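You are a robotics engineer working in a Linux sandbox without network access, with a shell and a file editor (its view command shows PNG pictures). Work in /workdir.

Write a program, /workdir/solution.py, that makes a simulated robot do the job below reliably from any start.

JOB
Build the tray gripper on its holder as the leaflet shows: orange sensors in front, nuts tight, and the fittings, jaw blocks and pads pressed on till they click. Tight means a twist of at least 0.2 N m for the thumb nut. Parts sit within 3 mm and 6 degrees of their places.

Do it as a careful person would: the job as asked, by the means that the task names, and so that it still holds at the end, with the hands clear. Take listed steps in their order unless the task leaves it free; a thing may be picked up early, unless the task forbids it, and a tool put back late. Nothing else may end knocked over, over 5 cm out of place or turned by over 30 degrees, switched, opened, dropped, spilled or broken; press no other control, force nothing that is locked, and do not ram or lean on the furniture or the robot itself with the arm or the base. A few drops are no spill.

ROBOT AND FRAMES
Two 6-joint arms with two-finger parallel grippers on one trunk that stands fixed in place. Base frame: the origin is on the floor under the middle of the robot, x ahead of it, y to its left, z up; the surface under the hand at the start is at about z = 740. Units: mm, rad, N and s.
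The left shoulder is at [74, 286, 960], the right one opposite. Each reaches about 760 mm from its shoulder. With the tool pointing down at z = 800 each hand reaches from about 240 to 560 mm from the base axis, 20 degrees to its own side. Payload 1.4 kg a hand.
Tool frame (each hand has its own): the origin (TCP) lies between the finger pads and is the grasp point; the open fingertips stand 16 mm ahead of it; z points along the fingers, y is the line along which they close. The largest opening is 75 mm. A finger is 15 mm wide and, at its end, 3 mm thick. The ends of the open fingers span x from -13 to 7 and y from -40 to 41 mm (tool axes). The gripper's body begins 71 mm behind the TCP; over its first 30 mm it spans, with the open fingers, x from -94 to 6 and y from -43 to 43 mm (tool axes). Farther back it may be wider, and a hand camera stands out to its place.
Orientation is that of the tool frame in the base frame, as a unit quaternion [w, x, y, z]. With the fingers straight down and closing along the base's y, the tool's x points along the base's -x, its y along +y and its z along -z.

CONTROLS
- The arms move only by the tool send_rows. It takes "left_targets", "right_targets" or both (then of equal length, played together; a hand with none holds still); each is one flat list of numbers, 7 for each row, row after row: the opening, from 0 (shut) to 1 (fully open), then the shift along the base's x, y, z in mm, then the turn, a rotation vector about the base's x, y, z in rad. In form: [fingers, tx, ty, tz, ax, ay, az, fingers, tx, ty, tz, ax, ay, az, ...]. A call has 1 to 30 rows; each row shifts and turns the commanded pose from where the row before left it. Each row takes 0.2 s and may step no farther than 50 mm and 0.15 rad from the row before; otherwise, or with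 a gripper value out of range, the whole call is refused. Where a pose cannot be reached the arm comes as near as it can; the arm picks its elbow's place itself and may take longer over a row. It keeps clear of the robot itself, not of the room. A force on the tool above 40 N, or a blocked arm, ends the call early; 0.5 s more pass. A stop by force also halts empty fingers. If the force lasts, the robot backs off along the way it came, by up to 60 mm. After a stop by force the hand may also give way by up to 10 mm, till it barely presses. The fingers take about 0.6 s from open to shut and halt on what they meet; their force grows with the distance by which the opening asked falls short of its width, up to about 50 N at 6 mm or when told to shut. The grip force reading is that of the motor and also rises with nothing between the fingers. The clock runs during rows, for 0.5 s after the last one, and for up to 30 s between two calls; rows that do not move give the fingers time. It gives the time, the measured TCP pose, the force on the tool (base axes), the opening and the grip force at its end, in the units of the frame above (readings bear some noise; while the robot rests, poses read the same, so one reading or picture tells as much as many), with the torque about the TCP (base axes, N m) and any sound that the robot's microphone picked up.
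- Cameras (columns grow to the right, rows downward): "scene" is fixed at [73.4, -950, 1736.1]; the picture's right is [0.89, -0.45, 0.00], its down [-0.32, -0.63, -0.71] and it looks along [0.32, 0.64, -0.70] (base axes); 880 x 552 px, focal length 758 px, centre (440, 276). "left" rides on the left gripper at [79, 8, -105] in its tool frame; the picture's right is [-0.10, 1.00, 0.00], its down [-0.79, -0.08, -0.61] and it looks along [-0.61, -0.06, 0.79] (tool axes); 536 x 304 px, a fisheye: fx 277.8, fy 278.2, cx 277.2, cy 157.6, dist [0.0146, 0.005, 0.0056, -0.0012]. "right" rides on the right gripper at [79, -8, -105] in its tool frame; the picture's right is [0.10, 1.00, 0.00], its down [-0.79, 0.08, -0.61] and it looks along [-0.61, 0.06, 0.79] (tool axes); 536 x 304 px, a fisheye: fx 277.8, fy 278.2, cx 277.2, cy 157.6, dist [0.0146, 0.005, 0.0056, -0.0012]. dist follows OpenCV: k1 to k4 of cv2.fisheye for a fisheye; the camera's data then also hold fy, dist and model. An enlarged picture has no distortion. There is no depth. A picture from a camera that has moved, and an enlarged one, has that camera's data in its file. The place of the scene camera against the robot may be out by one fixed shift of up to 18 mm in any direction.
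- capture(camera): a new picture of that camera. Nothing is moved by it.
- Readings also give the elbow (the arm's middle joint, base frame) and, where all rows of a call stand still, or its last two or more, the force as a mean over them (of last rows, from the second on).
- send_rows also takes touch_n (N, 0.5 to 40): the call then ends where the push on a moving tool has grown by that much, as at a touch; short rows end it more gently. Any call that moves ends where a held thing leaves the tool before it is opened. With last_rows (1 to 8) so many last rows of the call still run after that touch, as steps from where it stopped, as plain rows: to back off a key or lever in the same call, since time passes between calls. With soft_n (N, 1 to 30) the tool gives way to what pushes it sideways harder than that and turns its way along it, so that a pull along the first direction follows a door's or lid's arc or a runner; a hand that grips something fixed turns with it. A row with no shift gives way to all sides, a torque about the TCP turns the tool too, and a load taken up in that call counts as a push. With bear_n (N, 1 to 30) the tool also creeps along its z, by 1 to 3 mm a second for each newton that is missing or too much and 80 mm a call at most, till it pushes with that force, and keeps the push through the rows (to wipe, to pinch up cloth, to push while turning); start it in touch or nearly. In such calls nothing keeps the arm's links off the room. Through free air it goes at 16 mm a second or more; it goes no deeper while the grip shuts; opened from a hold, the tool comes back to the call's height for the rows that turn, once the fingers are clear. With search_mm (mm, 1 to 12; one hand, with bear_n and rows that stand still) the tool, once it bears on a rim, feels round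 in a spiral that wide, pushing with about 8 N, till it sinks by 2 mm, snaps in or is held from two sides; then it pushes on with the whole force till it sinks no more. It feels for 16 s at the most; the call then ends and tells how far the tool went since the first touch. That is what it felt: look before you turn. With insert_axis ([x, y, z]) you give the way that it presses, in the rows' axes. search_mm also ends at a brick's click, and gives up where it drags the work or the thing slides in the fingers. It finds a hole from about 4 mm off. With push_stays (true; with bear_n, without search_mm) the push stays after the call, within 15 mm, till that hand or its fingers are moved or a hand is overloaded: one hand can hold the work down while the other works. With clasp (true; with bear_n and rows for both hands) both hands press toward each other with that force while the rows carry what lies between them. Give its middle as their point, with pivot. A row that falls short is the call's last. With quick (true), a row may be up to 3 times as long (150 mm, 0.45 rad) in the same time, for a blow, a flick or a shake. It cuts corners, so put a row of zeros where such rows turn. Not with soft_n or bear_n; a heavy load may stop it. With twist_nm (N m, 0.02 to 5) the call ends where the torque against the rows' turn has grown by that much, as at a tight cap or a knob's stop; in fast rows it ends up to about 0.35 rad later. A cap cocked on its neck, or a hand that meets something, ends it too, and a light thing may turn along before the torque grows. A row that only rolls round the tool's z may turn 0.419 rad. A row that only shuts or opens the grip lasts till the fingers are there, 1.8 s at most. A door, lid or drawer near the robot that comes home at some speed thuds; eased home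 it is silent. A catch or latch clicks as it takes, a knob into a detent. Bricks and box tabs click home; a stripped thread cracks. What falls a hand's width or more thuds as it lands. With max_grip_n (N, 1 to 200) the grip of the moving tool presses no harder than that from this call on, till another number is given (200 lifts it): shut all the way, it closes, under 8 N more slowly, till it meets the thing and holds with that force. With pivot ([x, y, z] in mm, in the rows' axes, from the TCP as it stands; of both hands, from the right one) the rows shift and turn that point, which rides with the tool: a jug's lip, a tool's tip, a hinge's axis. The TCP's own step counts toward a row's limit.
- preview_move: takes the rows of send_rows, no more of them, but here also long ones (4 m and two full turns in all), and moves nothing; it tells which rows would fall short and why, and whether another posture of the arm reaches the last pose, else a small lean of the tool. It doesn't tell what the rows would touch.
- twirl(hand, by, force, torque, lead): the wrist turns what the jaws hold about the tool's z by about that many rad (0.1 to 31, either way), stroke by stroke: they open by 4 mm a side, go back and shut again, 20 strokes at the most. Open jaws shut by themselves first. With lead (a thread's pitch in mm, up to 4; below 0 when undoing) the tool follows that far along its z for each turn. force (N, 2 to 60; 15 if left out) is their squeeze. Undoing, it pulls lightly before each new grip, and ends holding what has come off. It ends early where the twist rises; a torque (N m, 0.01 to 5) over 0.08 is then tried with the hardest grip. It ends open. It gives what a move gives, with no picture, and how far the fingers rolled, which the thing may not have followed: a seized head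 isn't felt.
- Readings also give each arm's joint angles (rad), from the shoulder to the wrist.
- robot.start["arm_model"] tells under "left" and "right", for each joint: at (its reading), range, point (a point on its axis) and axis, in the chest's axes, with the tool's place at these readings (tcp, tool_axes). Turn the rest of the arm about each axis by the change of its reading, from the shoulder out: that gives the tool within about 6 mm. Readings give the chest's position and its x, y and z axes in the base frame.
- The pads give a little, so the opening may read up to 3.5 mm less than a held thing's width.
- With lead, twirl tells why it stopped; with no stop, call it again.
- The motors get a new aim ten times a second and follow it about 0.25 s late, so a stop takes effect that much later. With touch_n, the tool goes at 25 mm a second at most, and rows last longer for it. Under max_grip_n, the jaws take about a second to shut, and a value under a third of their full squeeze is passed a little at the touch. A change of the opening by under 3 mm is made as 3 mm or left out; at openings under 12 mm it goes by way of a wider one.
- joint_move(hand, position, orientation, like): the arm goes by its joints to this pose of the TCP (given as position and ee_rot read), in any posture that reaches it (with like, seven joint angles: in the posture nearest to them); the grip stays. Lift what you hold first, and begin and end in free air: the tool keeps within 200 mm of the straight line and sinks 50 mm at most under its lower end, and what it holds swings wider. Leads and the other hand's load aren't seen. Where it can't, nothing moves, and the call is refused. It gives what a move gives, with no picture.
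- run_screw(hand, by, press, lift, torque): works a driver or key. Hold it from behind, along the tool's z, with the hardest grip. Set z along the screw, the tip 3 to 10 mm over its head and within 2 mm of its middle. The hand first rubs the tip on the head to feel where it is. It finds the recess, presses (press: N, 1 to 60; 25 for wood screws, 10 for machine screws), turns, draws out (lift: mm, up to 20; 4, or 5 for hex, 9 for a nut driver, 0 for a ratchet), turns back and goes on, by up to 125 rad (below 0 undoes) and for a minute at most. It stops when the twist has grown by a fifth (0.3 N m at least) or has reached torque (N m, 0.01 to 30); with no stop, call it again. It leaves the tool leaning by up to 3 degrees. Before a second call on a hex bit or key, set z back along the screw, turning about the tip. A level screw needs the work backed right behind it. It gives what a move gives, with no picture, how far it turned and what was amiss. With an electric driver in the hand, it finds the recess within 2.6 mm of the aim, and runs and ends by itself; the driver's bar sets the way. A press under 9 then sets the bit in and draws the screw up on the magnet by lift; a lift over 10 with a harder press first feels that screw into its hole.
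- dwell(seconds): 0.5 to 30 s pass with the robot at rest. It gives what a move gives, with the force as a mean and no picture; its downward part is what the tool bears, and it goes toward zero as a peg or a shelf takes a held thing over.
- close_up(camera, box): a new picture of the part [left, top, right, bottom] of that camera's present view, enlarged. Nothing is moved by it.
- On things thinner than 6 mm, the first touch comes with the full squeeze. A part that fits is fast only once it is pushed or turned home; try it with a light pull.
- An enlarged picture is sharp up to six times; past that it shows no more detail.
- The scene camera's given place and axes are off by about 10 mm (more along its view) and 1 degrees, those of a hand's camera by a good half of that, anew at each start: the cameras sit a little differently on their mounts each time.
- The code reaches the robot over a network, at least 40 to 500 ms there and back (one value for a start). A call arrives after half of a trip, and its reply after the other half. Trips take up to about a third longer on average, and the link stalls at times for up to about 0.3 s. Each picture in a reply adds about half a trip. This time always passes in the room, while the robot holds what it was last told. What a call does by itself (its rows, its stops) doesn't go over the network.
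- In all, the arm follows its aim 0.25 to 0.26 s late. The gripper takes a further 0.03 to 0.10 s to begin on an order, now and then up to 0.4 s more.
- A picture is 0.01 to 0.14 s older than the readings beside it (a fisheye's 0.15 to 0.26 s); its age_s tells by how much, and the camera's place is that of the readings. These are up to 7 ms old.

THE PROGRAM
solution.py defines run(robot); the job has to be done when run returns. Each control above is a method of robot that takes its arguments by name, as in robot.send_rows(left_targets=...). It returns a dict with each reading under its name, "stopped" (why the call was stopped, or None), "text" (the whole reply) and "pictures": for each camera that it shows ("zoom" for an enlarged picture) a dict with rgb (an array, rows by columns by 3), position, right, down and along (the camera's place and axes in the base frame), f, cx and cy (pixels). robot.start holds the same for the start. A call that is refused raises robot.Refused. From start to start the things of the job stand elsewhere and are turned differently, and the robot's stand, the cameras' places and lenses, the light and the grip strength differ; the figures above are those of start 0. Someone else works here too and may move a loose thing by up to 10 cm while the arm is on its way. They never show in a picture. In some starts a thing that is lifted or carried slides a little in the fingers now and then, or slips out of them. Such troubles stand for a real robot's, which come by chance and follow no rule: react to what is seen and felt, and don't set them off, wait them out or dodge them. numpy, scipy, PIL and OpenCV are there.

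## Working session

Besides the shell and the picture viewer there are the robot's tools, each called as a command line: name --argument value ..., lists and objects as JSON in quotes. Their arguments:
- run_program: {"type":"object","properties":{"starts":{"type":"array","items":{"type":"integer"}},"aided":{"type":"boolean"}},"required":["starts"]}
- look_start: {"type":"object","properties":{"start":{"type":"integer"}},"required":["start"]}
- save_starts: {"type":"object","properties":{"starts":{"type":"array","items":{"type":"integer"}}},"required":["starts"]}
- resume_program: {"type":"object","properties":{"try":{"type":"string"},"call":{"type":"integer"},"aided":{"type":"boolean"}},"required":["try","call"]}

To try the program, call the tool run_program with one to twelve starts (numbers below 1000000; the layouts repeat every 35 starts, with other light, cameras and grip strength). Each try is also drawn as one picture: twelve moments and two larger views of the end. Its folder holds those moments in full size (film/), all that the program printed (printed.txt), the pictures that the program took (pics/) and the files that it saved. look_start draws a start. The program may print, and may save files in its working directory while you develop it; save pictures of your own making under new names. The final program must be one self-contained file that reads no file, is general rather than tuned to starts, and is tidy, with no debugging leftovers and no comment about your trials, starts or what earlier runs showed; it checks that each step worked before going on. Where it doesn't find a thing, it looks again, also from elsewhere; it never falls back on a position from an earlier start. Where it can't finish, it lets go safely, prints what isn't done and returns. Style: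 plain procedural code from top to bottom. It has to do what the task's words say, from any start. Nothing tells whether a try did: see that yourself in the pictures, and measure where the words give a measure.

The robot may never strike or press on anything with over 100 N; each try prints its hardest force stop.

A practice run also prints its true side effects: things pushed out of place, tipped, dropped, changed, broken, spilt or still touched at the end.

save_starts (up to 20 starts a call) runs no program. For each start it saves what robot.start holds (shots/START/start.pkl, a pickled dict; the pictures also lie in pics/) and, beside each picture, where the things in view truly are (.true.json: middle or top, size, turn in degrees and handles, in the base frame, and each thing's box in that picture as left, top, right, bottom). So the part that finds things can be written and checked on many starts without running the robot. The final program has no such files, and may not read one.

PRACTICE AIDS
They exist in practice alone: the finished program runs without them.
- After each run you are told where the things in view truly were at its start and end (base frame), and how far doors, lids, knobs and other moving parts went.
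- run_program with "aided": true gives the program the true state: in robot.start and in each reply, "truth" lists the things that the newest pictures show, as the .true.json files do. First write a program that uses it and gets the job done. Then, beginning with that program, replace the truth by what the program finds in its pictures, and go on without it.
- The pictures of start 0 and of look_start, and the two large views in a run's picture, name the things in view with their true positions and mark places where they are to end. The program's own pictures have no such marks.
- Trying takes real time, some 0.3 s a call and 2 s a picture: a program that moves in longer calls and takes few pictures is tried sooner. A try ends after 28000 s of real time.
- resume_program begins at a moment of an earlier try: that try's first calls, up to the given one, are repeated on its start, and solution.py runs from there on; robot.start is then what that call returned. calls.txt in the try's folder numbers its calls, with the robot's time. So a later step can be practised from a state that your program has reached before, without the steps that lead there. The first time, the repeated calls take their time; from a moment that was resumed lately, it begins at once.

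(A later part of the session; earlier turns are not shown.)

```bash
cd /workdir; cat src/60_plan.py
```

```text
# ---------------------------------------------------------------------------------- keeping clear

def finger_at(z, column):
    return np.interp(z, FINGER[::-1, 0], FINGER[::-1, column])


def hand_balls(hand):
    """Balls that fill a gripper: x, y, z, radius, and the side to which they move as it opens."""
    balls = [(x, y, -76, 15, 0) for x in (-85, -59, -32, -6) for y in (-33, -11, 11, 33)]
    balls += [(-44, 0, -110, 33, 0), (-44, 0, -140, 33, 0), (89, 8 if hand == "left" else -8, -119, 16, 0)]
    balls += [(x, 0, -119, 10, 0) for x in (0, 22, 44, 66)]
    for z in (14.8, 11.5, 7.5, 2.5, -3, -10, -18, -27, -37, -50):
        r, back = finger_at(z, 2) / 2, finger_at(z, 1)
        for x in np.linspace(back + r, 6 - r, int((6 - back - 2 * r) / (2.5 + 1.5 * r)) + 2):
            balls += [(x, side * r, z, r, side) for side in (-1, 1)]
    return np.array(balls, float)


BALLS = {hand: hand_balls(hand) for hand in HANDS}


def balls_at(hand, T, gap):
    """The centres and radii of a gripper's balls; the farther from the tips, the more room they are given."""
    balls = BALLS[hand]
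    centres = balls[:, :3] + np.multiply.outer(np.multiply.outer(gap, balls[:, 4] / 2), Y)
    return apply(T, centres), balls[:, 3] + .03 * length(balls[:, :3] - 16 * Z).clip(10, 120) - .3


def arm_balls(hand, q):
    joints = skeleton(hand, q)[1]
    elbow, cuff, wrist = (joints[..., i, None, :] for i in (2, 3, 4))
    return np.concatenate([elbow + (cuff - elbow) * np.linspace(0, 1, 6)[:, None], wrist], axis=-2), np.r_[np.full(6, 50.), 46.]


def distance_to(body, points):
    """A lower bound for how far points, in a shape's frame, are from it."""
    best = np.inf
    for planes, (low, high) in zip(body["planes"], body["boxes"]):
        boxed = length(np.maximum(0, np.maximum(low - points, points - high)))
        depth = depth_outside(planes, points)
        best = np.minimum(best, np.where(boxed > 0, np.maximum(depth, boxed), depth))
    return best


def clearance(centres, radii, obstacles, enough):
    """For each set of balls, how far it keeps from the table and the obstacles, up to enough."""
    points, radii = centres.reshape(-1, 3), np.broadcast_to(radii, centres.shape[:-1]).ravel()
    room = np.minimum(points[:, 2] - radii - TABLE, enough)
    x, y, floor, reach = points[:, 0].copy(), points[:, 1].copy(), points[:, 2] - radii - enough, radii + enough
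    for body, T in obstacles:
        corners = apply(T, body["corners"])
        low, high = corners.min(0), corners.max(0)
        near = np.flatnonzero((floor < high[2]) & (np.abs(y - (low[1] + high[1]) / 2) < reach + (high[1] - low[1]) / 2))
        near = near[np.abs(x[near] - (low[0] + high[0]) / 2) < reach[near] + (high[0] - low[0]) / 2]
        if len(near):
            room[near] = np.minimum(room[near], distance_to(body, apply(inverse(T), points[near])) - radii[near])
    return room.reshape(centres.shape[:-1]).min(-1)


def robot_clearance(hand, T, gap, obstacles, enough, load=None):
    """How far an arm with its tool at the frames T keeps from the obstacles; load: points that ride on the tool."""
    sets = [balls_at(hand, T, gap), arm_balls(hand, joints_for(hand, T)[0])]
    sets += [] if load is None else [(apply(T, load), np.zeros(len(load)))]
    return clearance(np.concatenate([s[0] for s in sets], axis=-2), np.concatenate([s[1] for s in sets]), obstacles, enough)


def bias_of(arm, read=None):
    """By how much an arm's joints truly stand off their readings."""
    read = arm["read"] if read is None else read
    return joints_for(arm["name"], locate_hand(arm, read)[0])[0] - joints_for(arm["name"], read)[0]


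def load_points(arm):
    if arm["holds"] is None:
        return None
    body = SHAPES[arm["holds"]["kind"]]
    return apply(relation(arm["holds"], arm)[0], np.vstack([body["corners"][::3], body["edges"][::4, :3]]))


def hazards():
    """Shapes and frames for the columns in which missing parts most likely are."""
    return [(shape(box((-r - 25, -r - 25, -300), (r + 25, r + 25, .3 * r), edges=False)), shift(t["last"]))
            for t in world["things"] if not t["known"] and t["last"] is not None for r in [SHAPES[t["kind"]]["radius"]]]


def shortest_route(costs):
    """The cheapest chain of stops from stop 0 to stop 1, or None."""
    best, before = costs[0].copy(), np.zeros(len(costs), int)
    for _ in range(4):
        through = best[:, None] + costs
        before = np.where(through.min(0) < best - 1e-9, through.argmin(0), before)
        best = np.minimum(best, through.min(0))
    route = [1]
    while route[0]:
        route.insert(0, before[route[0]])
    return route if np.isfinite(best[1]) else None


def stops_near(arm, T):
    """Joint values through which a tool may leave the frame T, or come to it."""
    inward, end = unit((BASE[arm["name"]] - T[:3, 3]) * [1, 1, 0]), joints_for(arm["name"], T)[0]
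    stops = [shift(up * Z + back * inward) @ T for up in (0, 40, 90, 160) for back in (0, 70, 150) if up or back]
    stops += [shift(up * Z) @ T @ shift(-45 * Z) for up in (0, 50)]
    q, margin = joints_for(arm["name"], np.array(stops), bias_of(arm))
    return [*q[margin > 0], *(np.r_[end[0], upper, 1.4, wrist, end[4] / 2, end[5]] for upper, wrist in ((0, 1.1), (.25, .5)))]


def odd_stops(arm, T, is_clear):
    """Stops in any direction that a hemmed-in tool can reach from the frame T, the highest first."""
    end = joints_for(arm["name"], T)[0]
    q = end + world["random"].normal(size=(150, 6)) * [.2, .2, .25, .3, .3, .3]
    q = np.clip(q, LOWEST + bias_of(arm), HIGHEST + bias_of(arm))
    heights = balls_at(arm["name"], skeleton(arm["name"], q)[0], 0.)[0][..., 2].min(1)
    return [stop for stop in q[np.argsort(-heights)[:90]] if is_clear(end, stop, 3)][:8]


def find_path(arm, goal, gap):
    """Joint values that lead an arm's tool to the frame goal and keep clear, or None."""
    hand, load, other = arm["name"], load_points(arm), other_arm(arm)
    obstacles, ends = bodies(but=[arm["holds"]]) + [(hand_shape(other["gap"]), pose(other))], np.array([pose(arm), goal])
    obstacles += [hazard for hazard in hazards() if robot_clearance(hand, ends, gap, [hazard], 14).min() > 2]
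    tight, low = (robot_clearance(hand, ends, gap, *args, load) - 1 for args in ((obstacles, 14), ([], 60)))

    def effort(a, b):
        tips = skeleton(hand, a)[0][..., :3, 3] - skeleton(hand, b)[0][..., :3, 3]
        return np.maximum(length(tips) / 300, np.abs(a - b).max(-1) * .9) + .15

    def is_clear(a, b, ample):
        """The room that is asked for grows from what there is at the ends; with ample room, so does the height,
        and a load stays over the table."""
        T = skeleton(hand, np.linspace(a, b, int(effort(a, b) * 30) + 2))[0]
        away = length(T[:, None, :3, 3] - ends[:, :3, 3])
        if ample > 10 and (robot_clearance(hand, T, gap, [], 60, load) < np.minimum(55, (low + .3 * away).min(1))).any():
            return False
        if ample > 3 and load is not None and within_table(T[:, :3, 3]).min() < min(50, within_table(ends[:, :3, 3]).min() - 5):
            return False
        needed = np.minimum(ample, (tight + .002 * (ample - 3) ** 2 * away).min(1))
        return (robot_clearance(hand, T, gap, obstacles, 14, load) >= needed).all()

    q = np.array([*joints_for(hand, ends)[0], *stops_near(arm, ends[0]), *stops_near(arm, ends[1])])
    for i, ample in enumerate((13, 8, 8, 3)):
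        if i == 2:
            q = np.array([*q, *odd_stops(arm, ends[0], is_clear), *odd_stops(arm, ends[1], is_clear)])
        costs, checked = effort(q[:, None], q), set()
        while route := shortest_route(costs):
            legs = [leg for leg in zip(route, route[1:]) if leg not in checked]
            if not legs:
                return q[route]
            for a, b in legs:
                checked |= {(a, b), (b, a)}
                if not is_clear(q[a], q[b], ample):
                    costs[a, b] = costs[b, a] = np.inf
                    break
    return None


# ---------------------------------------------------------------------------------- choosing grips

BACK_OFF = 42.  # how far the open hand backs off a part along the fingers


def grips_of(kind):
    """The ways to hold a part: tool frames in the part's frame, the widths and the costs."""
    if kind in world["grips"]:
        return world["grips"][kind]
    body, facts, found = SHAPES[kind], KINDS[kind], []
    for point, axis, width, halves, cost in facts["pinches"]:
        grid = np.meshgrid(*(np.linspace(-h, h, int(2 * h) + 1) for h in halves))
        pinched = np.stack(grid, axis=-1).reshape(-1, 3) + point
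        anchors = [depth * Z for depth in (2, 8, 12.5, 16.5)] + [(x, 0, 15.3 - 1 * (width <= 8)) for x in (-5, 5) if 2 in halves or width <= 8]
        for y in (axis,) if facts["sides"] > 2 else (axis, -axis):
            z = X if axis[2] else -Z
            for R in turn(np.outer(np.arange(1 if axis[2] and facts["sides"] > 2 else 40) * 9 * DEG, y)) @ np.c_[np.cross(y, z), y, z]:
                for anchor in anchors:
                    T = frame(R, point - R @ anchor)
                    u, _, w = apply(inverse(T), pinched).T
                    touching = pinched[(u < 5.6) & (u > finger_at(w, 1) + .4) & (w < 15.6) & (w > -16)]
                    hold = np.sqrt(12 * touching.var(0).sum()) if len(touching) > 2 else 0
                    if hold > 3:
                        lever = length((touching.mean(0) - body["middle"]) * (1 - np.abs(axis)))
                        found.append((T, width, cost + (14 + 4 * facts["mass"] * lever) / hold))
    frames, widths, costs = (np.array(column) for column in zip(*found))
    centres, _ = balls_at("left", frames, widths + 1.5)
    radii = BALLS["left"][:, 3] + 5 * (BALLS["left"][:, 4] == 0)
    fine = (distance_to(body, centres) - radii).min(1) > 0
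    world["grips"][kind] = {"frames": frames[fine], "widths": widths[fine], "costs": costs[fine]}
    return world["grips"][kind]


def opening_for(width, skew=0 * Z):
    return np.minimum(width + 10. + 70 * length(skew), 75.)


def skewed(thing, skew):
    """A turn of a part about its middle by a rotation vector of the base frame, in its own frame."""
    centre = SHAPES[thing["kind"]]["middle"]
    return shift(centre) @ frame(turn(skew @ pose(thing)[:3, :3])) @ shift(-centre)


def spins_of(kind, seated=False):
    """The turns that leave a part the same. A loose dowel is also the same end for end."""
    sides = ROUND if seated and kind == "nut" else KINDS[kind]["sides"]
    spins = about(Z, np.arange(sides) * 2 * np.pi / sides)
    return np.concatenate([spins, half_turn(kind, X) @ spins]) if kind == "dowel" and not seated else spins


def posture_costs(hand, tools, way_out, bias, slack=0.):
    """What it costs to work with the tool at these frames, apart from obstacles; infinite out of reach."""
    margin = joints_for(hand, tools, bias)[1] + .04 * slack
    near = margin > 0
    for T in (tools[near] @ shift(-BACK_OFF * Z), shift(way_out) @ tools[near]):
        margin[near] = np.minimum(margin[near], joints_for(hand, T, bias)[1] + .02 + .04 * slack)
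    view = np.arcsin(tools[..., 2, :3] @ unit(np.array([79., 0., -105.])))
    costs = ((view - 46 * DEG) / (30 * DEG)) ** 2 + 2 * tools[..., 2, 1] ** 2 + .1 / (np.maximum(margin, 0) + .03)
    return np.where(margin > .025, costs, np.inf)


def tool_costs(hand, tools, gaps, way_out, obstacles, slack=0.):
    """What it costs to take or leave a part with the tool at these frames; infinite where the arm cannot.
    A slack of 1 gives up the safety margins."""
    cost = posture_costs(hand, tools, way_out, bias_of(world[hand]), slack)
    gaps = np.broadcast_to(gaps, cost.shape)
    for before, after, needed in ((0 * Z, 0 * Z, 1.), (0 * Z, -BACK_OFF * Z, 4.), (way_out, 0 * Z, 2.), (0 * Z, -.4 * BACK_OFF * Z, 1.5)):
        near = np.isfinite(cost)
        if near.any():
            room = robot_clearance(hand, shift(before) @ tools[near] @ shift(after), gaps[near], obstacles, 8) - needed + 1.3 * slack
            cost[near] += np.where(room > 0, .5 / (np.abs(room) + .3), np.inf)
    return cost


def station_costs(thing, T, way_out, seated=False, slack=0., skew=0 * Z):
    """The cost of taking or leaving a part at the frame T, by arm, grip and spin of the part.
    With a skew, the fingers come turned by that rotation vector, so that they turn the part as they shut."""
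    grips, obstacles = grips_of(thing["kind"]), bodies(but=[] if skew.any() else [thing])
    tools = T @ skewed(thing, skew) @ spins_of(thing["kind"], seated) @ grips["frames"][:, None]
    gaps = opening_for(grips["widths"], skew)[:, None]
    return np.array([tool_costs(hand, tools, gaps, way_out, obstacles, slack) for hand in HANDS])


def way_out_of(thing):
    """The shift that frees a part from where it is."""
    if thing["on"] is None:
        return 30 * Z
    return pose(thing)[:3, 2] * (KINDS[thing["kind"]]["travel"] + 12)


def seat_of(step):
    return pose(step["on"]) @ step["seat"]


def way_to(step, beyond=12.):
    """The shift from a seat to where a part is clear of it by that much."""
    return seat_of(step)[:3, 2] * (KINDS[step["kind"]]["travel"] + beyond)


def free_spots(thing):
    """Open places on the table, spread over its near part."""
    grid = np.stack(np.meshgrid(np.arange(290, 561, 18.), np.arange(-468, 469, 18.), [TABLE + 5]), axis=-1).reshape(-1, 3)
    room = np.min([distance_to(body, apply(inverse(T), grid)) for body, T in bodies(but=[thing])], axis=0)
    room = np.minimum(np.minimum(room, within_table(grid) - 25) - SHAPES[thing["kind"]]["radius"], 70)
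    cells = (grid[:, 0] > 420) * 100 + np.round(grid[:, 1] / 150)
    best = [np.flatnonzero(cells == c)[room[cells == c].argmax()] for c in np.unique(cells)]
    return [grid[i, :2] for i in best if room[i] > 14]


def layovers(thing):
    """Frames in which a part may be set down on its way, with rough costs by arm and grip."""
    kind, grips, spots = thing["kind"], grips_of(thing["kind"]), free_spots(thing)
    frames, costs = [], []
    for rest, price in LAYOVERS[kind]:
        upright_round = KINDS[kind]["sides"] > 2 and abs(rest[2, 2]) > .9
        places = np.array([resting(kind, about(Z, yaw * DEG) @ rest, *spot) for spot in spots
                           for yaw in range(0, 1 if upright_round else 360, 20)])
        tools = spins_of(kind)[:None if KINDS[kind]["sides"] > 2 else 1] @ grips["frames"][:, None]
        gaps = np.broadcast_to(opening_for(grips["widths"])[:, None], tools.shape[:2])
        room = clearance(*balls_at("left", places[0] @ tools, gaps), [], 8) - 1
        cost = np.full((len(places), 2) + room.shape, np.inf, np.float32)
        for i, hand in enumerate(HANDS):
            postures = posture_costs(hand, places[:, None] @ tools[room > 0], 30 * Z, bias_of(world[hand]))
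            cost[:, i][:, room > 0] = postures + .5 / (room[room > 0] + .3) + price / 2
        frames.append(places)
        costs.append(cost.min(-1))
    return np.concatenate(frames), np.concatenate(costs), np.repeat([p for _, p in LAYOVERS[kind]], [len(f) for f in frames])


def plan(thing, seat, at_seat, shunned, slack, skew):
    """The next leg of a part's way to its seat: cost, arm, grip, where it goes and whether that is the seat."""
    kind, grips, leg = thing["kind"], grips_of(thing["kind"]), 5.
    start = station_costs(thing, pose(thing), way_out_of(thing), False, slack, skew)
    taking = start.min(-1) + grips["costs"] + shunned
    if not np.isfinite(taking.min() + at_seat.min()):
        return None
    onward, stop = at_seat.min(-1), np.full(taking.shape, -1)
    exact = {}
    if (taking + onward).min() > taking.min() + onward.min() + leg + 2:
        frames, rough, prices = layovers(thing)
        middles = apply(frames, SHAPES[kind]["middle"])
        for tries in range(31):
            rough[~np.isin(np.arange(len(frames)), list(exact))] += np.inf if tries == 30 else 0
            onward, stop, routes = at_seat.min(-1), np.full(taking.shape, -1), []
            for _ in range(3):
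                leaving = (rough + (onward + grips["costs"])).reshape(len(frames), -1)
                routes.append((stop, leaving.argmin(1)))
                through = rough + (leaving.min(1) + leg)[:, None, None]
                stop = np.where(through.min(0) < onward, through.argmin(0), stop)
                onward = np.minimum(onward, through.min(0))
            unsure, i = [], stop.flat[(taking + onward).argmin()]
            for earlier, choices in routes[::-1]:
                if i >= 0:
                    unsure += [i] * (i not in exact)
                    i = earlier.flat[choices[i]]
            for i in unsure:
                rough[(length(middles - middles[i]) < 40) & ~np.isin(np.arange(len(frames)), list(exact))] += .15
                exact[i] = station_costs(thing, frames[i], 30 * Z)
                rough[i] = exact[i].min(-1) + prices[i] / 2
            if not unsure:
                break
    h, g = np.unravel_index((taking + onward).argmin(), taking.shape)
    if not np.isfinite(taking[h, g] + onward[h, g]):
        return None
    i, spin = stop[h, g], skewed(thing, skew) @ spins_of(kind)[start[h, g].argmin()]
    target = seat @ spins_of(kind, True)[at_seat[h, g].argmin()] if i < 0 else frames[i] @ spins_of(kind)[exact[i][h, g].argmin()]
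    return {"cost": taking[h, g] + onward[h, g], "arm": world[HANDS[h]], "spin": spin, "grip": grips["frames"][g],
            "width": grips["widths"][g], "slack": slack, "skew": skew, "target": target, "final": i < 0}


def candidates(kind):
    """The parts that may be taken for a step; one that has strayed comes first."""
    parts = [t for t in things(kind) if not t["done"]]
    return [t for t in parts if t["last"] is not None][:1] or parts


def next_leg(step, shunned):
    """The part that is best taken for a step and its next leg, by bolder grips where there is no safe one. None if there is none."""
    parts, leans = candidates(step["kind"]), about(Z, np.arange(6) * np.pi / 3)[:, :3, 0]
    for slack, skews in ((0, [0 * Z]), (1, [0 * Z]), (.5, [-15 * Z, 15 * Z, *(12 * leans)]), (2, [0 * Z]),
                         (1, [-30 * Z, 30 * Z, *(24 * leans)]), (1.5, [-45 * Z, 45 * Z])) if parts else ():
        at_seat = station_costs(parts[0], seat_of(step), way_to(step), True, slack)
        legs = [(t, leg) for t in parts for skew in skews if t["on"] is None or not skew.any()
                if (leg := plan(t, seat_of(step), at_seat, shunned, slack, skew * DEG))]
        if legs:
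            return min(legs, key=lambda pair: pair[1]["cost"])
    return None


def fingertip_frames(point):
    """Tool frames, in many attitudes, whose lowest fingertip corner is at a point."""
    R = np.array([about(Z, yaw * DEG) @ about(Y, (180 - tilt) * DEG) @ about(X, side * DEG)
                  for yaw in range(0, 360, 15) for tilt in range(-54, 73, 9) for side in (-25, 0, 25)])
    return shift(point) @ R @ shift(-16 * Z + np.outer(5 * np.sign(R[:, 2, 0].round(3)), X))


def plan_nudge(thing):
    """How the shut fingertips best push a part to where it is easier to grip: arm, tool frame and shift. None if they cannot."""
    kind, T, corners, options = thing["kind"], pose(thing), corners_of(thing), []
    obstacles, firm, low = bodies(but=[thing]), bodies(but=loose_things()), corners[:, 2].min()
    for way in about(Z, np.arange(16) * np.pi / 8)[:, :3, 0]:
        start = middle(thing) + way * (((corners - middle(thing)) @ way).min() - 8)
        tools = fingertip_frames(np.r_[start[:2], low + max(1.6, .3 * np.ptp(corners[:, 2]))])
        costs = np.array([tool_costs(hand, tools, 0., 15 * Z, bodies(), 1.5) for hand in HANDS])
        for far in (15, 30, 45, 65, 90):
            there = shift(far * way) @ T
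            costs = np.maximum(costs, [tool_costs(hand, shift((far + 6) * way) @ tools, 0., 15 * Z, obstacles, 1.5) for hand in HANDS])
            if not np.isfinite(costs.min()) or room_for(kind, there, firm) < min(room_for(kind, T, firm), 0) - 2:
                break
            place = middle(thing) + far * way
            grip = (station_costs(thing, there, 30 * Z, slack=1).min(-1) + grips_of(kind)["costs"]).min()
            reach = min(length((place - BASE[hand])[:2]) for hand in HANDS)
            hand, i = np.unravel_index(costs.argmin(), costs.shape)
            if within_table(place) > 60:
                options.append((min(grip, 30) + reach / 30 + costs.min() / 3 + 3 * world["random"].random(),
                                world[HANDS[hand]], tools[i], (far + 6) * way))
    return min(options, key=lambda option: option[0])[1:] if options else None
```

```bash
cd /workdir; cat src/80_work.py src/90_run.py
```

```text
# ---------------------------------------------------------------------------------- taking and leaving parts

def still_there(pic, thing):
    """Takes in a close look at a part that is about to be gripped; looks for it anew if it is not as thought."""
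    doubts = [play(thing, (4, 4, 1), 4)] if thing["on"] is None else [play(thing, 1, 1.5)]
    if observe(pic, thing, doubts + [play(thing, 3, 10)] * (thing["last"] is not None), edges=.5 if thing["on"] else .62 - world["lenience"]):
        return True
    thing["misses"] += 1
    if thing["on"] is None or thing["misses"] > 2:
        before = pose(thing)
        forget(thing)
        recognise(pic, [thing["kind"]])
        if not thing["known"]:
            find_fallen(pic, thing, [before])
    return False


def hold(arm, thing, leg):
    """Takes in that the fingers have shut on a part, which centres it and squares it to their faces."""
    attach(thing, arm, leg["spin"])
    A = adjoint(leg["grip"])
    loosen(thing, A @ spread(np.zeros(3), (.25, 2, .25), (2.5, .6, 2.5)) @ A.T)
    B = adjoint(inverse(leg["grip"]))
    correct_relation(thing, arm, inverse(leg["grip"]), B.T @ np.diag([0, .15 ** -2, 0, (.3 * DEG) ** -2, 0, (.3 * DEG) ** -2]) @ B)
    arm.update(holds=thing, width=leg["width"], slack=min(leg["slack"], 1))
    loosen(thing, play(thing, 8 * length(leg["skew"]), np.abs(leg["skew"]) / 2 / DEG))


def back_off(arm):
    glide(arm, pose(arm) @ shift(-BACK_OFF * Z), rest=2)


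def take(thing, leg):
    """Grips a part as planned and lifts it free. Tells whether the hand holds it."""
    arm, opening = leg["arm"], opening_for(leg["width"], leg["skew"])
    planned = pose(thing) @ leg["spin"] @ leg["grip"]
    if not travel(arm, planned @ shift(-BACK_OFF * Z), opening):
        return False
    pic = look_at(arm, np.vstack([corners_of(thing), pose(arm)[:3, 3]]), [thing])
    if not still_there(pic, thing) or thing["on"] is None and turn_over(pic, thing):
        return False
    tool = pose(thing) @ leg["spin"] @ leg["grip"]
    if length(tool[:3, 3] - planned[:3, 3]) > 2.5:
        if not np.isfinite(tool_costs(arm["name"], tool[None], opening, way_out_of(thing), bodies(but=[thing]), leg["slack"] + .5)[0]):
            return False
        glide(arm, tool @ shift(-.8 * BACK_OFF * Z))
    if (glide(arm, tool @ shift(-2 * Z), 10)["stopped"]
            or not still_there(look_at(arm, np.vstack([corners_of(thing), pose(arm)[:3, 3]]), [thing]), thing)):
        back_off(arm)
        return False
    creep(arm, pose(thing) @ leg["spin"] @ leg["grip"], .8)
    if corners_of(thing)[:, 2].max() < TABLE + 9:
        push(arm, -5 * Z, 3, 1.5)
    way_out = way_out_of(thing)
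    set_jaws(arm, 0)
    if not -4.5 < arm["gap"] - leg["width"] < 1.5 + 25 * length(leg["skew"]):
        set_jaws(arm, opening)
        back_off(arm)
        return False
    hold(arm, thing, leg)
    glide(arm, shift(way_out) @ pose(arm), 10, rest=0)
    return arm["holds"] is thing and check_load(arm, pose(arm)[:3, 3], arm)


def let_go(arm, on=None):
    """Opens the fingers, and backs off the part that they held."""
    thing, arm["holds"] = arm["holds"], None
    attach(thing, on)
    set_jaws(arm, opening_for(arm["width"]))
    back_off(arm)


def nudge(thing):
    """Pushes a part that cannot be gripped to a better place, where it then has to be found. Tells whether there is a way to try."""
    choice, before = plan_nudge(thing), middle(thing)
    if choice is None:
        return False
    arm, tool, way = choice
    if travel(arm, shift(15 * Z) @ tool, 0) and still_there(look_at(arm, corners_of(thing), [thing]), thing):
        creep(arm, shift(middle(thing) - before) @ tool, 1.)
        push(arm, way, 12, 5)
        glide(arm, shift(15 * Z - 4 * unit(way)) @ pose(arm))
        forget(thing)
        thing["last"] += .7 * way
    return True


def tool_for(arm, T):
    """The tool frames that bring the held part to T."""
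    return T @ inverse(relation(arm["holds"], arm)[0])


def leaving_costs(arm, places, way_out):
    """What it costs to leave the held part, as it now sits in the fingers, at these frames."""
    return tool_costs(arm["name"], tool_for(arm, places), opening_for(arm["width"]), way_out, bodies(but=[arm["holds"]]), arm["slack"] + 1)


def slips(arm):
    """The covariances of a short slide of the held part between the fingers, and of a long one downward."""
    A, down = adjoint(inverse(relation(arm["holds"], arm)[0])), np.r_[pose(arm)[2, :3] * [1, 0, 1], 0, 0, 0]
    short = spread(np.zeros(3), (2.5, .1, 2.5), (.3, 6, .3))
    return [A @ covariance @ A.T for covariance in (short, 2 * short + 100 * np.outer(down, down))]


def check_load(arm, points, viewer, trusted=False):
    """Lets an arm's camera look at the held part and at these points near it. Tells whether the part showed."""
    thing, eye = arm["holds"], pose(viewer["camera"])[:3, 3]
    if thing is None or viewer is not arm and hidden(eye, corners_of(thing), bodies([thing]) + [(hand_shape(arm["gap"]), pose(arm))]).mean() > .8:
        return False
    pic = look_at(viewer, np.vstack([corners_of(thing), corners_of(thing) - 10 * Z, points]), least=70 if viewer is arm else 45)
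    loosen(thing, slips(arm)[0] / 150)
    return observe(pic, thing, [] if trusted else slips(arm))


def set_down(arm, target):
    """Sets the held part down on the table at that frame. Tells whether it did."""
    thing = arm["holds"]
    if not (travel(arm, tool_for(arm, shift(30 * Z) @ target)) or arm["holds"] and travel(arm, tool_for(arm, shift(20 * Z) @ target))):
        return False
    check_load(arm, target[:3, 3], arm)
    if arm["holds"] is None or not np.isfinite(leaving_costs(arm, target[None], 20 * Z)[0]):
        return False
    glide(arm, tool_for(arm, shift(4 * Z) @ target), 10, rest=0)
    if arm["holds"]:
        push(arm, -9 * Z, 4, 2.5)
    if arm["holds"] is None:
        return False
    let_go(arm)
    put(thing, None, resting(thing["kind"], target, *middle(thing)[:2]), np.eye(6))
    put(thing, None, pose(thing), play(thing, (2, 2, .3), (.3, .3, 2)))
    return True


def put_away(arm):
    """Sets the held part down wherever it can; if need be in any attitude, and from a little above. Tells whether the hand is empty."""
    thing = arm["holds"]
    kind, spots = thing["kind"], free_spots(thing)
    ways = LAYOVERS[kind] + [(rest, 12) for rest in KINDS[kind]["rests"]]
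    ways += [(about(Y, tilt * DEG) @ relation(thing, arm)[0], 20) for tilt in (175, 155)]
    places = np.array([resting(kind, about(Z, yaw * DEG) @ rest, *spot) for rest, _ in ways for spot in spots for yaw in range(0, 360, 30)])
    spins = spins_of(kind)[::2 if KINDS[kind]["sides"] > 2 else 1]
    prices = np.repeat([price for _, price in ways], len(places) // len(ways) * len(spins)) + 0.
    places = (places[:, None] @ spins).reshape(-1, 4, 4)
    for height in (0, 0, 0, 6, 6, 14):
        costs = leaving_costs(arm, shift(height * Z) @ places, 30 * Z) + prices
        best = costs.argmin()
        if np.isfinite(costs[best]) and set_down(arm, shift(height * Z) @ places[best]) or arm["holds"] is None:
            break
        prices += 4 * (length(places[:, :2, 3] - places[best, :2, 3]) < 60)
    return arm["holds"] is None


# ---------------------------------------------------------------------------------- putting parts in

def mouth_of(step):
    """Points round the place at which a part enters its seat."""
    return apply(seat_of(step), np.array([[-12, -12, 0], [12, 12, 0]]) + KINDS[step["kind"]]["travel"] * Z)


def look_at_mouth(arm, step):
    """Lets an arm's camera look at the part that it holds and at its seat. Tells whether the part showed.
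    A plate is loose in its slot, so it may have tilted since it was last seen."""
    if step["under"] != "plate":
        return check_load(arm, mouth_of(step), arm)
    loosen(step["on"], spread(np.zeros(3), 0, (1, 0, 0)))
    return check_load(arm, np.vstack([mouth_of(step), apply(seat_of(step), [[-32, 0, -35], [32, 0, -35]])]), arm)


def height_over(step, thing):
    """How far a part still has to go into its seat."""
    return (inverse(seat_of(step)) @ pose(thing))[2, 3]


def off_axis(step, thing):
    return length((inverse(seat_of(step)) @ pose(thing))[:2, 3])


def clicked(step):
    return step["kind"] in CLICKING and world["clicks"] > step["clicks"]


def bring(arm, step):
    """Takes the held part to its seat and looks at both from two sides. Gives the spin that it is to go in with, or None."""
    spins = spins_of(step["kind"], True)
    for _ in range(2):
        if arm["holds"] is None:
            return None
        turned = angle_between(pose(arm["holds"]), seat_of(step) @ spins)
        costs = leaving_costs(arm, seat_of(step) @ spins, way_to(step)) + .3 * turned
        if not np.isfinite(costs.min()):
            return None
        place = seat_of(step) @ spins[costs.argmin()]
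        beyond = next((b for b in (26, 19) if np.isfinite(leaving_costs(arm, place[None], way_to(step, b))[0])), 12)
        if not travel(arm, tool_for(arm, shift(way_to(step, beyond)) @ place)):
            return None
        seen = look_at_mouth(arm, step)
        if ((check_load(arm, mouth_of(step), other_arm(arm), seen) or seen)
                and np.isfinite(leaving_costs(arm, (seat_of(step) @ spins[costs.argmin()])[None], way_to(step))[0])):
            return spins[costs.argmin()]
    return None


def aim(arm, step, spin):
    """Sets the held part close before the mouth of its seat, and takes its bearings there."""
    thing, depth = arm["holds"], KINDS[step["kind"]]["travel"]
    if height_over(step, thing) < depth + 14 or miss(arm, tool_for(arm, seat_of(step) @ shift(height_over(step, thing) * Z) @ spin))[0] > 4:
        glide(arm, tool_for(arm, shift(way_to(step, 10)) @ seat_of(step) @ spin))
    if arm["holds"]:
        glide(arm, tool_for(arm, shift(way_to(step, 3.5)) @ seat_of(step) @ spin))
        look_at_mouth(arm, step)


def push_in(arm, step, force):
    """Pushes the held part along its seat's axis. Gives how far it still has to go."""
    thing = arm["holds"]
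    if thing is None:
        return np.inf
    push(arm, -seat_of(step)[:3, 2] * (height_over(step, thing) + 4 + 1.2 * force), force, 3 if force < 10 else 4.5)
    shake(arm, 0, force / 20)
    return height_over(step, thing)


def lean_in(arm, step, force, ahead=0., wiggle=0.):
    """Presses the held part along its seat's axis. Gives how far it still has to go."""
    if arm["holds"]:
        lean(arm, -force * seat_of(step)[:3, 2], pose(arm["holds"])[:3, 3], ahead, wiggle)
    return height_over(step, arm["holds"]) if arm["holds"] else np.inf


def find_mouth(arm, step, spin):
    """Tries the held part at the mouth of its seat and then round it, with a new look each time. Tells whether it went in."""
    depth, around = KINDS[step["kind"]]["travel"], about(Z, np.r_[0, 2, 4, 1, 3, 5] * np.pi / 3)[:, :3, 0]
    for aside in [0 * X, 0 * X, *(around * ((2.4, 1.2, 0) if step["kind"] == "pad" else 1.7))]:
        if arm["holds"] and height_over(step, arm["holds"]) < depth + 1.5:
            glide(arm, shift(way_to(step, 3.5 - height_over(step, arm["holds"]))) @ pose(arm))
            look_at_mouth(arm, step)
        if arm["holds"] is None:
            return False
        creep(arm, tool_for(arm, seat_of(step) @ shift(aside + (depth + 2) * Z) @ spin), .6, relation(arm["holds"], arm)[0][:3, 3])
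        if lean_in(arm, step, 6, 4, 4) < depth - 3.2:
            return True
    return False


def slide_in(arm, step):
    """Slides the held part into its seat as far as it goes lightly, and eases it where it sticks. Tells whether it got there."""
    deep_enough, stalls = KINDS[step["kind"]].get("resists", 0) + 1.8, 0
    height = push_in(arm, step, 6)
    while arm["holds"] and height > deep_enough and stalls < 3 and not clicked(step):
        if stalls == 1:
            send(arm, rest=2, bear_n=9, search_mm=8, insert_axis=(-seat_of(step)[:3, 2]).tolist())
        else:
            lean_in(arm, step, 10 + 2 * stalls, wiggle=3)
        before, height = height, push_in(arm, step, 6)
        stalls += height > before - 2
    return arm["holds"] is not None and (height <= deep_enough and off_axis(step, arm["holds"]) < 8 or clicked(step))


def look_at_seat(arm, thing, step, views=0, edges=.5):
    """Looks at a part that is on its seat; if need be also with the other camera, and from more places. Tells whether it showed."""
    doubts = [spread(np.zeros(3), (.8, .8, high), 3) for high in (4, KINDS[step["kind"]]["travel"] / 2)]
    doubts, been = [without_spin(step["kind"], doubt) for doubt in doubts], [pose(arm["camera"])[:3, 3]]
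    for i in range(2 + views):
        viewer = (arm, other_arm(arm))[i] if i < 2 else go_and_see(corners_of(thing), been, [thing])
        if viewer and observe(look_at(viewer, corners_of(thing), [thing], 70 if i == 0 else 45), thing, doubts[:1 + (i > 1)], edges=edges):
            return height_over(step, thing) > -3
    return False


def find_on_seat(arm, thing, step, spin=np.eye(4), edges=.5):
    """Looks how a part that was let go sits on its seat, and forgets its place if it is not there. Tells whether it is."""
    depth = np.clip(height_over(step, thing), 0, KINDS[step["kind"]].get("thread", 0))
    sigma = spread(np.zeros(3), (.25, .25, .5), KINDS[step["kind"]].get("play", (1, 1, .6)))
    put(thing, step["on"], step["seat"] @ shift(depth * Z) @ spin, without_spin(step["kind"], sigma))
    if not (look_at_seat(arm, thing, step, 3, edges) or clicked(step)):
        forget(thing)
    elif step["kind"] != "nut":
        attach(thing, step["on"], inverse(spin))
    return thing["known"]


def nut_strokes(thing, step):
    """The best arm to turn a nut with, and the tool's frames in the seat's from the start to the end of a stroke."""
    grips, costs = grips_of("nut"), station_costs(thing, seat_of(step), 8 * Z, True)
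    totals = np.cumsum([np.roll(costs, k, axis=-1) for k in range(14)], axis=0)
    counts = np.arange(14)[:, None, None, None]
    costs = totals / (counts + 1) + grips["costs"][:, None] + 50 / (counts + 1e-3)
    count, hand, grip, first = np.unravel_index(costs[2:].argmin(), costs[2:].shape)
    if not np.isfinite(costs[2:].min()):
        return None, None
    angles = (first - np.linspace(0, count + 2, 2 * count + 5)) * 15 * DEG
    return world[HANDS[hand]], about(Z, angles) @ grips["frames"][grip]


def nut_readings(arm, step, tools, height):
    return [reading_for(arm, seat_of(step) @ shift(height * Z) @ T) for T in tools]


def run_down(arm, step, tools, height, press):
    """Turns a nut down by quick strokes, by up to two turns and not all the way."""
    gain = (len(tools) - 1) * 7.5 / 360 * PITCH
    tools = tools[np.linspace(0, len(tools) - 1, (len(tools) + 1) // 3 + 1).round().astype(int)]
    for _ in range(int(np.clip(height - .4, gain, 2.2 * PITCH) / gain + 1e-6)):
        turning = [arm["read"]] + nut_readings(arm, step, tools[1:], height - press)
        height -= gain
        send(arm, turning + turning[-1:] * 2 + nut_readings(arm, step, tools[-2::-1], height), shut=range(len(turning) + 1), quick=True)


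def twist_home(arm, step, tools, height):
    """Turns a nut on by slow strokes. Tells whether it resisted twice in a row."""
    opening, stops = arm["opening"] * 75, 0
    for _ in range(int(100 / len(tools)) + 2):
        set_jaws(arm, 0)
        stopped = send(arm, nut_readings(arm, step, tools[1::1], height), twist_nm=.3 + .1 * (stops > 0))["stopped"]
        stops = stops + 1 if stopped and "torque" in stopped else 0
        set_jaws(arm, opening)
        here = np.argmin([miss(arm, seat_of(step) @ T)[1] for T in tools])
        height = max(height - here * 7.5 / 360 * PITCH, 0)
        send(arm, nut_readings(arm, step, [*tools[here:0:-2], tools[0]], height), quick=True)
        if stops == 2:
            return True
    return False


def tighten(thing, step):
    """Screws down a nut that is on its stud. Tells whether it is tight."""
    arm, tools = nut_strokes(thing, step)
    if arm is None or not travel(arm, seat_of(step) @ shift(height_over(step, thing) * Z) @ tools[0] @ shift(-BACK_OFF * Z), 39):
        return False
    before, tight = np.inf, False
    for _ in range(10):
        loosen(thing, spread(np.zeros(3), (.1, .1, 1), (.2, .2, 15)))
        if not look_at_seat(arm, thing, step):
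            break
        height = height_over(step, thing)
        if tight and height < .7:
            back_off(arm)
            return True
        creep(arm, seat_of(step) @ shift(height * Z) @ tools[0], 1.5)
        if height > 1:
            run_down(arm, step, tools, height, 2 * (height > 4 and not .3 < before - height < 4))
        tight, before = height <= 1 and twist_home(arm, step, tools, height), height
    back_off(arm)
    return False


def press_on_top(thing, step, forces):
    """Presses on a part that is on its seat with the shut fingertips, ever harder till it clicks."""
    axis, top = seat_of(step)[:3, 2], SHAPES[step["kind"]]["high"][2]
    tools = fingertip_frames((top + 4) * Z)
    costs = np.array([tool_costs(hand, pose(thing) @ tools, 0., 12 * axis, bodies(but=[thing]), 1) + 6 * (1 + tools[:, 2, 2]) for hand in HANDS])
    hand, best = np.unravel_index(costs.argmin(), costs.shape)
    arm = world[HANDS[hand]]
    if not np.isfinite(costs.min()) or not travel(arm, shift(12 * axis) @ pose(thing) @ tools[best], 0):
        return
    observe(look_at(arm, corners_of(thing), [thing]), thing)
    creep(arm, pose(thing) @ tools[best], 1.)
    push(arm, -(height_over(step, thing) + 12) * axis, 5)
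    for force in forces:
        if not clicked(step):
            lean(arm, -force * axis, apply(pose(thing), top * Z))
    glide(arm, shift(25 * axis) @ pose(thing) @ tools[best], rest=2)
    find_on_seat(arm, thing, step)


def straighten(arm, step):
    """Sets a plate upright in its slot, by the pad that the hand has pressed onto it."""
    pad, plate, upright = arm["holds"], step["on"], pose(things("holder")[0]) @ step["place"]
    foot, tall = pose(plate)[:3, 3], step["seat"][2, 3]
    tilt = about(upright[:3, 0], (inverse(upright) @ pose(pad))[1, 3] / tall)
    creep(arm, shift(foot) @ tilt @ shift(-foot) @ pose(arm), .6)
    loosen(plate, spread(np.zeros(3), 0, (3, 0, 0)))
    if arm["holds"]:
        aside = relation(pad, plate)[0][:3, 3] * Y
        correct_relation(pad, plate, shift(-aside) @ relation(pad, plate)[0], np.diag([0, 10., 0, 0, 0, 0]))


def install(arm, step):
    """Puts the held part into its seat and lets go. Tells whether it is there."""
    thing, tip, step["clicks"] = arm["holds"], relation(arm["holds"], arm)[0][:3, 3], world["clicks"]
    for _ in range(3):
        spin = bring(arm, step) if arm["holds"] else None
        if spin is None:
            break
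        aim(arm, step, spin)
        find_mouth(arm, step, spin)
        if slide_in(arm, step):
            for force in PRESSES if step["kind"] in CLICKING else ():
                if not clicked(step):
                    lean_in(arm, step, force)
            if arm["holds"] and step["kind"] == "pad":
                straighten(arm, step)
            if arm["holds"]:
                let_go(arm, step["on"])
                return find_on_seat(arm, thing, step, spin)
        if arm["holds"]:
            glide(arm, shift(way_to(step, 14 - height_over(step, thing))) @ pose(arm), 8)
    if arm["holds"] or length(apply(pose(arm), tip) - mouth_of(step).mean(0)) > 20 + KINDS[step["kind"]]["travel"]:
        return False
    set_jaws(arm, opening_for(arm["width"]))
    back_off(arm)
    put(thing, step["on"], step["seat"] @ shift(KINDS[step["kind"]].get("thread", 0) * Z), np.eye(6))
    return find_on_seat(arm, thing, step, edges=.65)


def make_fast(thing, step):
    """Tightens a nut, or presses on a part that is not yet home. Tells whether all is well with the part."""
    if step["kind"] == "nut":
        return tighten(thing, step) or thing["known"] and tighten(thing, step)
    for tries in range(3):
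        if clicked(step) if step["kind"] in CLICKING else thing["known"] and height_over(step, thing) < 2.1:
            return True
        if tries < 2 and thing["known"] and height_over(step, thing) < KINDS[step["kind"]]["travel"] - 2:
            press_on_top(thing, step, PRESSES[1:] if step["kind"] in CLICKING else PRESSES[:1])
    return False


# ---------------------------------------------------------------------------------- the job

def begin(robot):
    """Sets up the estimate from the first readings and pictures."""
    world.clear()
    world.update(robot=robot, x=np.zeros(0), P=np.zeros((0, 0)), random=np.random.default_rng(0), pictures=0, clicks=0, grips={},
                 lenience=0., green=np.zeros(len(TABLE_GRID)),
                 unseen=np.where((np.abs(TABLE_GRID[:, 1]) < 520) & (TABLE_GRID[:, 0] < 740), 1, .1))
    for hand in HANDS:
        world[hand] = {"kind": "hand", "name": hand, "at": new_errors(ARM_MEAN, np.diag(ARM_SIGMA ** 2)), "holds": None,
                       "lag": np.zeros(6), "green": np.array([-.25, -.16, 4.6]), "opening": 1., "parked": False}
    note(robot.start)
    for hand in HANDS:
        arm, data = world[hand], robot.start["pictures"][hand]
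        arm.update(camera=new_thing("camera"), lens=lens_of(data))
        put(arm["camera"], arm, inverse(arm["read"]) @ camera_frame(data), spread(np.zeros(3), 5, .6))
    world["things"] = [new_thing(kind) for kind in FIXTURES + tuple(step[0] for step in STEPS)]
    world["steps"] = [{"kind": kind, "place": place, "under": under, "part": None} for kind, place, under in STEPS]
    for hand in HANDS:
        pic = read_picture(world[hand], robot.start["pictures"][hand])
        observe_fingers(pic)
        take_bearings(pic)
        recognise(pic, FIXTURES)
        note_table(pic)


def take_a_leg(step, thing, leg):
    """Takes a part to its seat, or a leg of its way there. Tells whether that went as planned."""
    if not take(thing, leg):
        return False
    if not leg["final"]:
        return set_down(leg["arm"], leg["target"])
    if install(leg["arm"], step) and make_fast(thing, step):
        step["part"], thing["done"] = thing, True
    return thing["done"]


def fit_part(step):
    """Brings a part to its seat, and tries again in other ways after a mishap. Tells whether it sits there."""
    kind, grips = step["kind"], grips_of(step["kind"])
    shunned, mishaps, world["lenience"] = np.zeros((2, len(grips["frames"]))), 0, 0.
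    for _ in range(24):
        seek([kind], 20)
        choice = next_leg(step, shunned)
        loose = [t for t in candidates(kind) if t["on"] is None]
        if choice is None and not loose:
            return False
        if choice is None or mishaps >= 3 and choice[0]["on"] is None:
            mishaps = 0
            if not nudge(choice[0] if choice else loose[0]):
                forget(choice[0] if choice else loose[0])
            continue
        thing, leg = choice
        worked = take_a_leg(step, thing, leg)
        if step["part"] or leg["arm"]["holds"] and not put_away(leg["arm"]):
            break
        if not worked:
            mishaps += leg["slack"] > 0
            world["lenience"] = min(world["lenience"] + .015, .1)
            shunned[HANDS.index(leg["arm"]["name"])] += 1.5 * (grips["frames"][:, :3, 2] @ leg["grip"][:3, 2] > .97)
    return step["part"] is not None


def build():
    """Goes through the leaflet's steps for as long as they succeed."""
    survey()
    for step in world["steps"]:
        if step["part"] is None:
            below = [s for s in world["steps"] if s["kind"] == step["under"]]
            under = min(below, key=lambda s: length(s["place"][:3, 3] - step["place"][:3, 3]), default=None)
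            step["on"] = under["part"] if under else things("holder")[0]
            step["seat"] = inverse(under["place"]) @ step["place"] if under else step["place"]
            if not fit_part(step):
                break


def finish():
    """Puts down whatever is still held, takes the hands clear and says what is not done."""
    for arm in (world[hand] for hand in HANDS):
        if arm["holds"]:
            put_away(arm)
        if not arm["parked"] and not travel(arm, None):
            back_off(arm)
    undone = [step["kind"] for step in world["steps"] if step["part"] is None]
    print("Not in place: " + ", ".join(undone) if undone else "The tray gripper is built.")


def run(robot):
    begin(robot)
    try:
        build()
    except robot.Refused as refusal:
        print("The robot refused a move:", refusal)
    finish()
```

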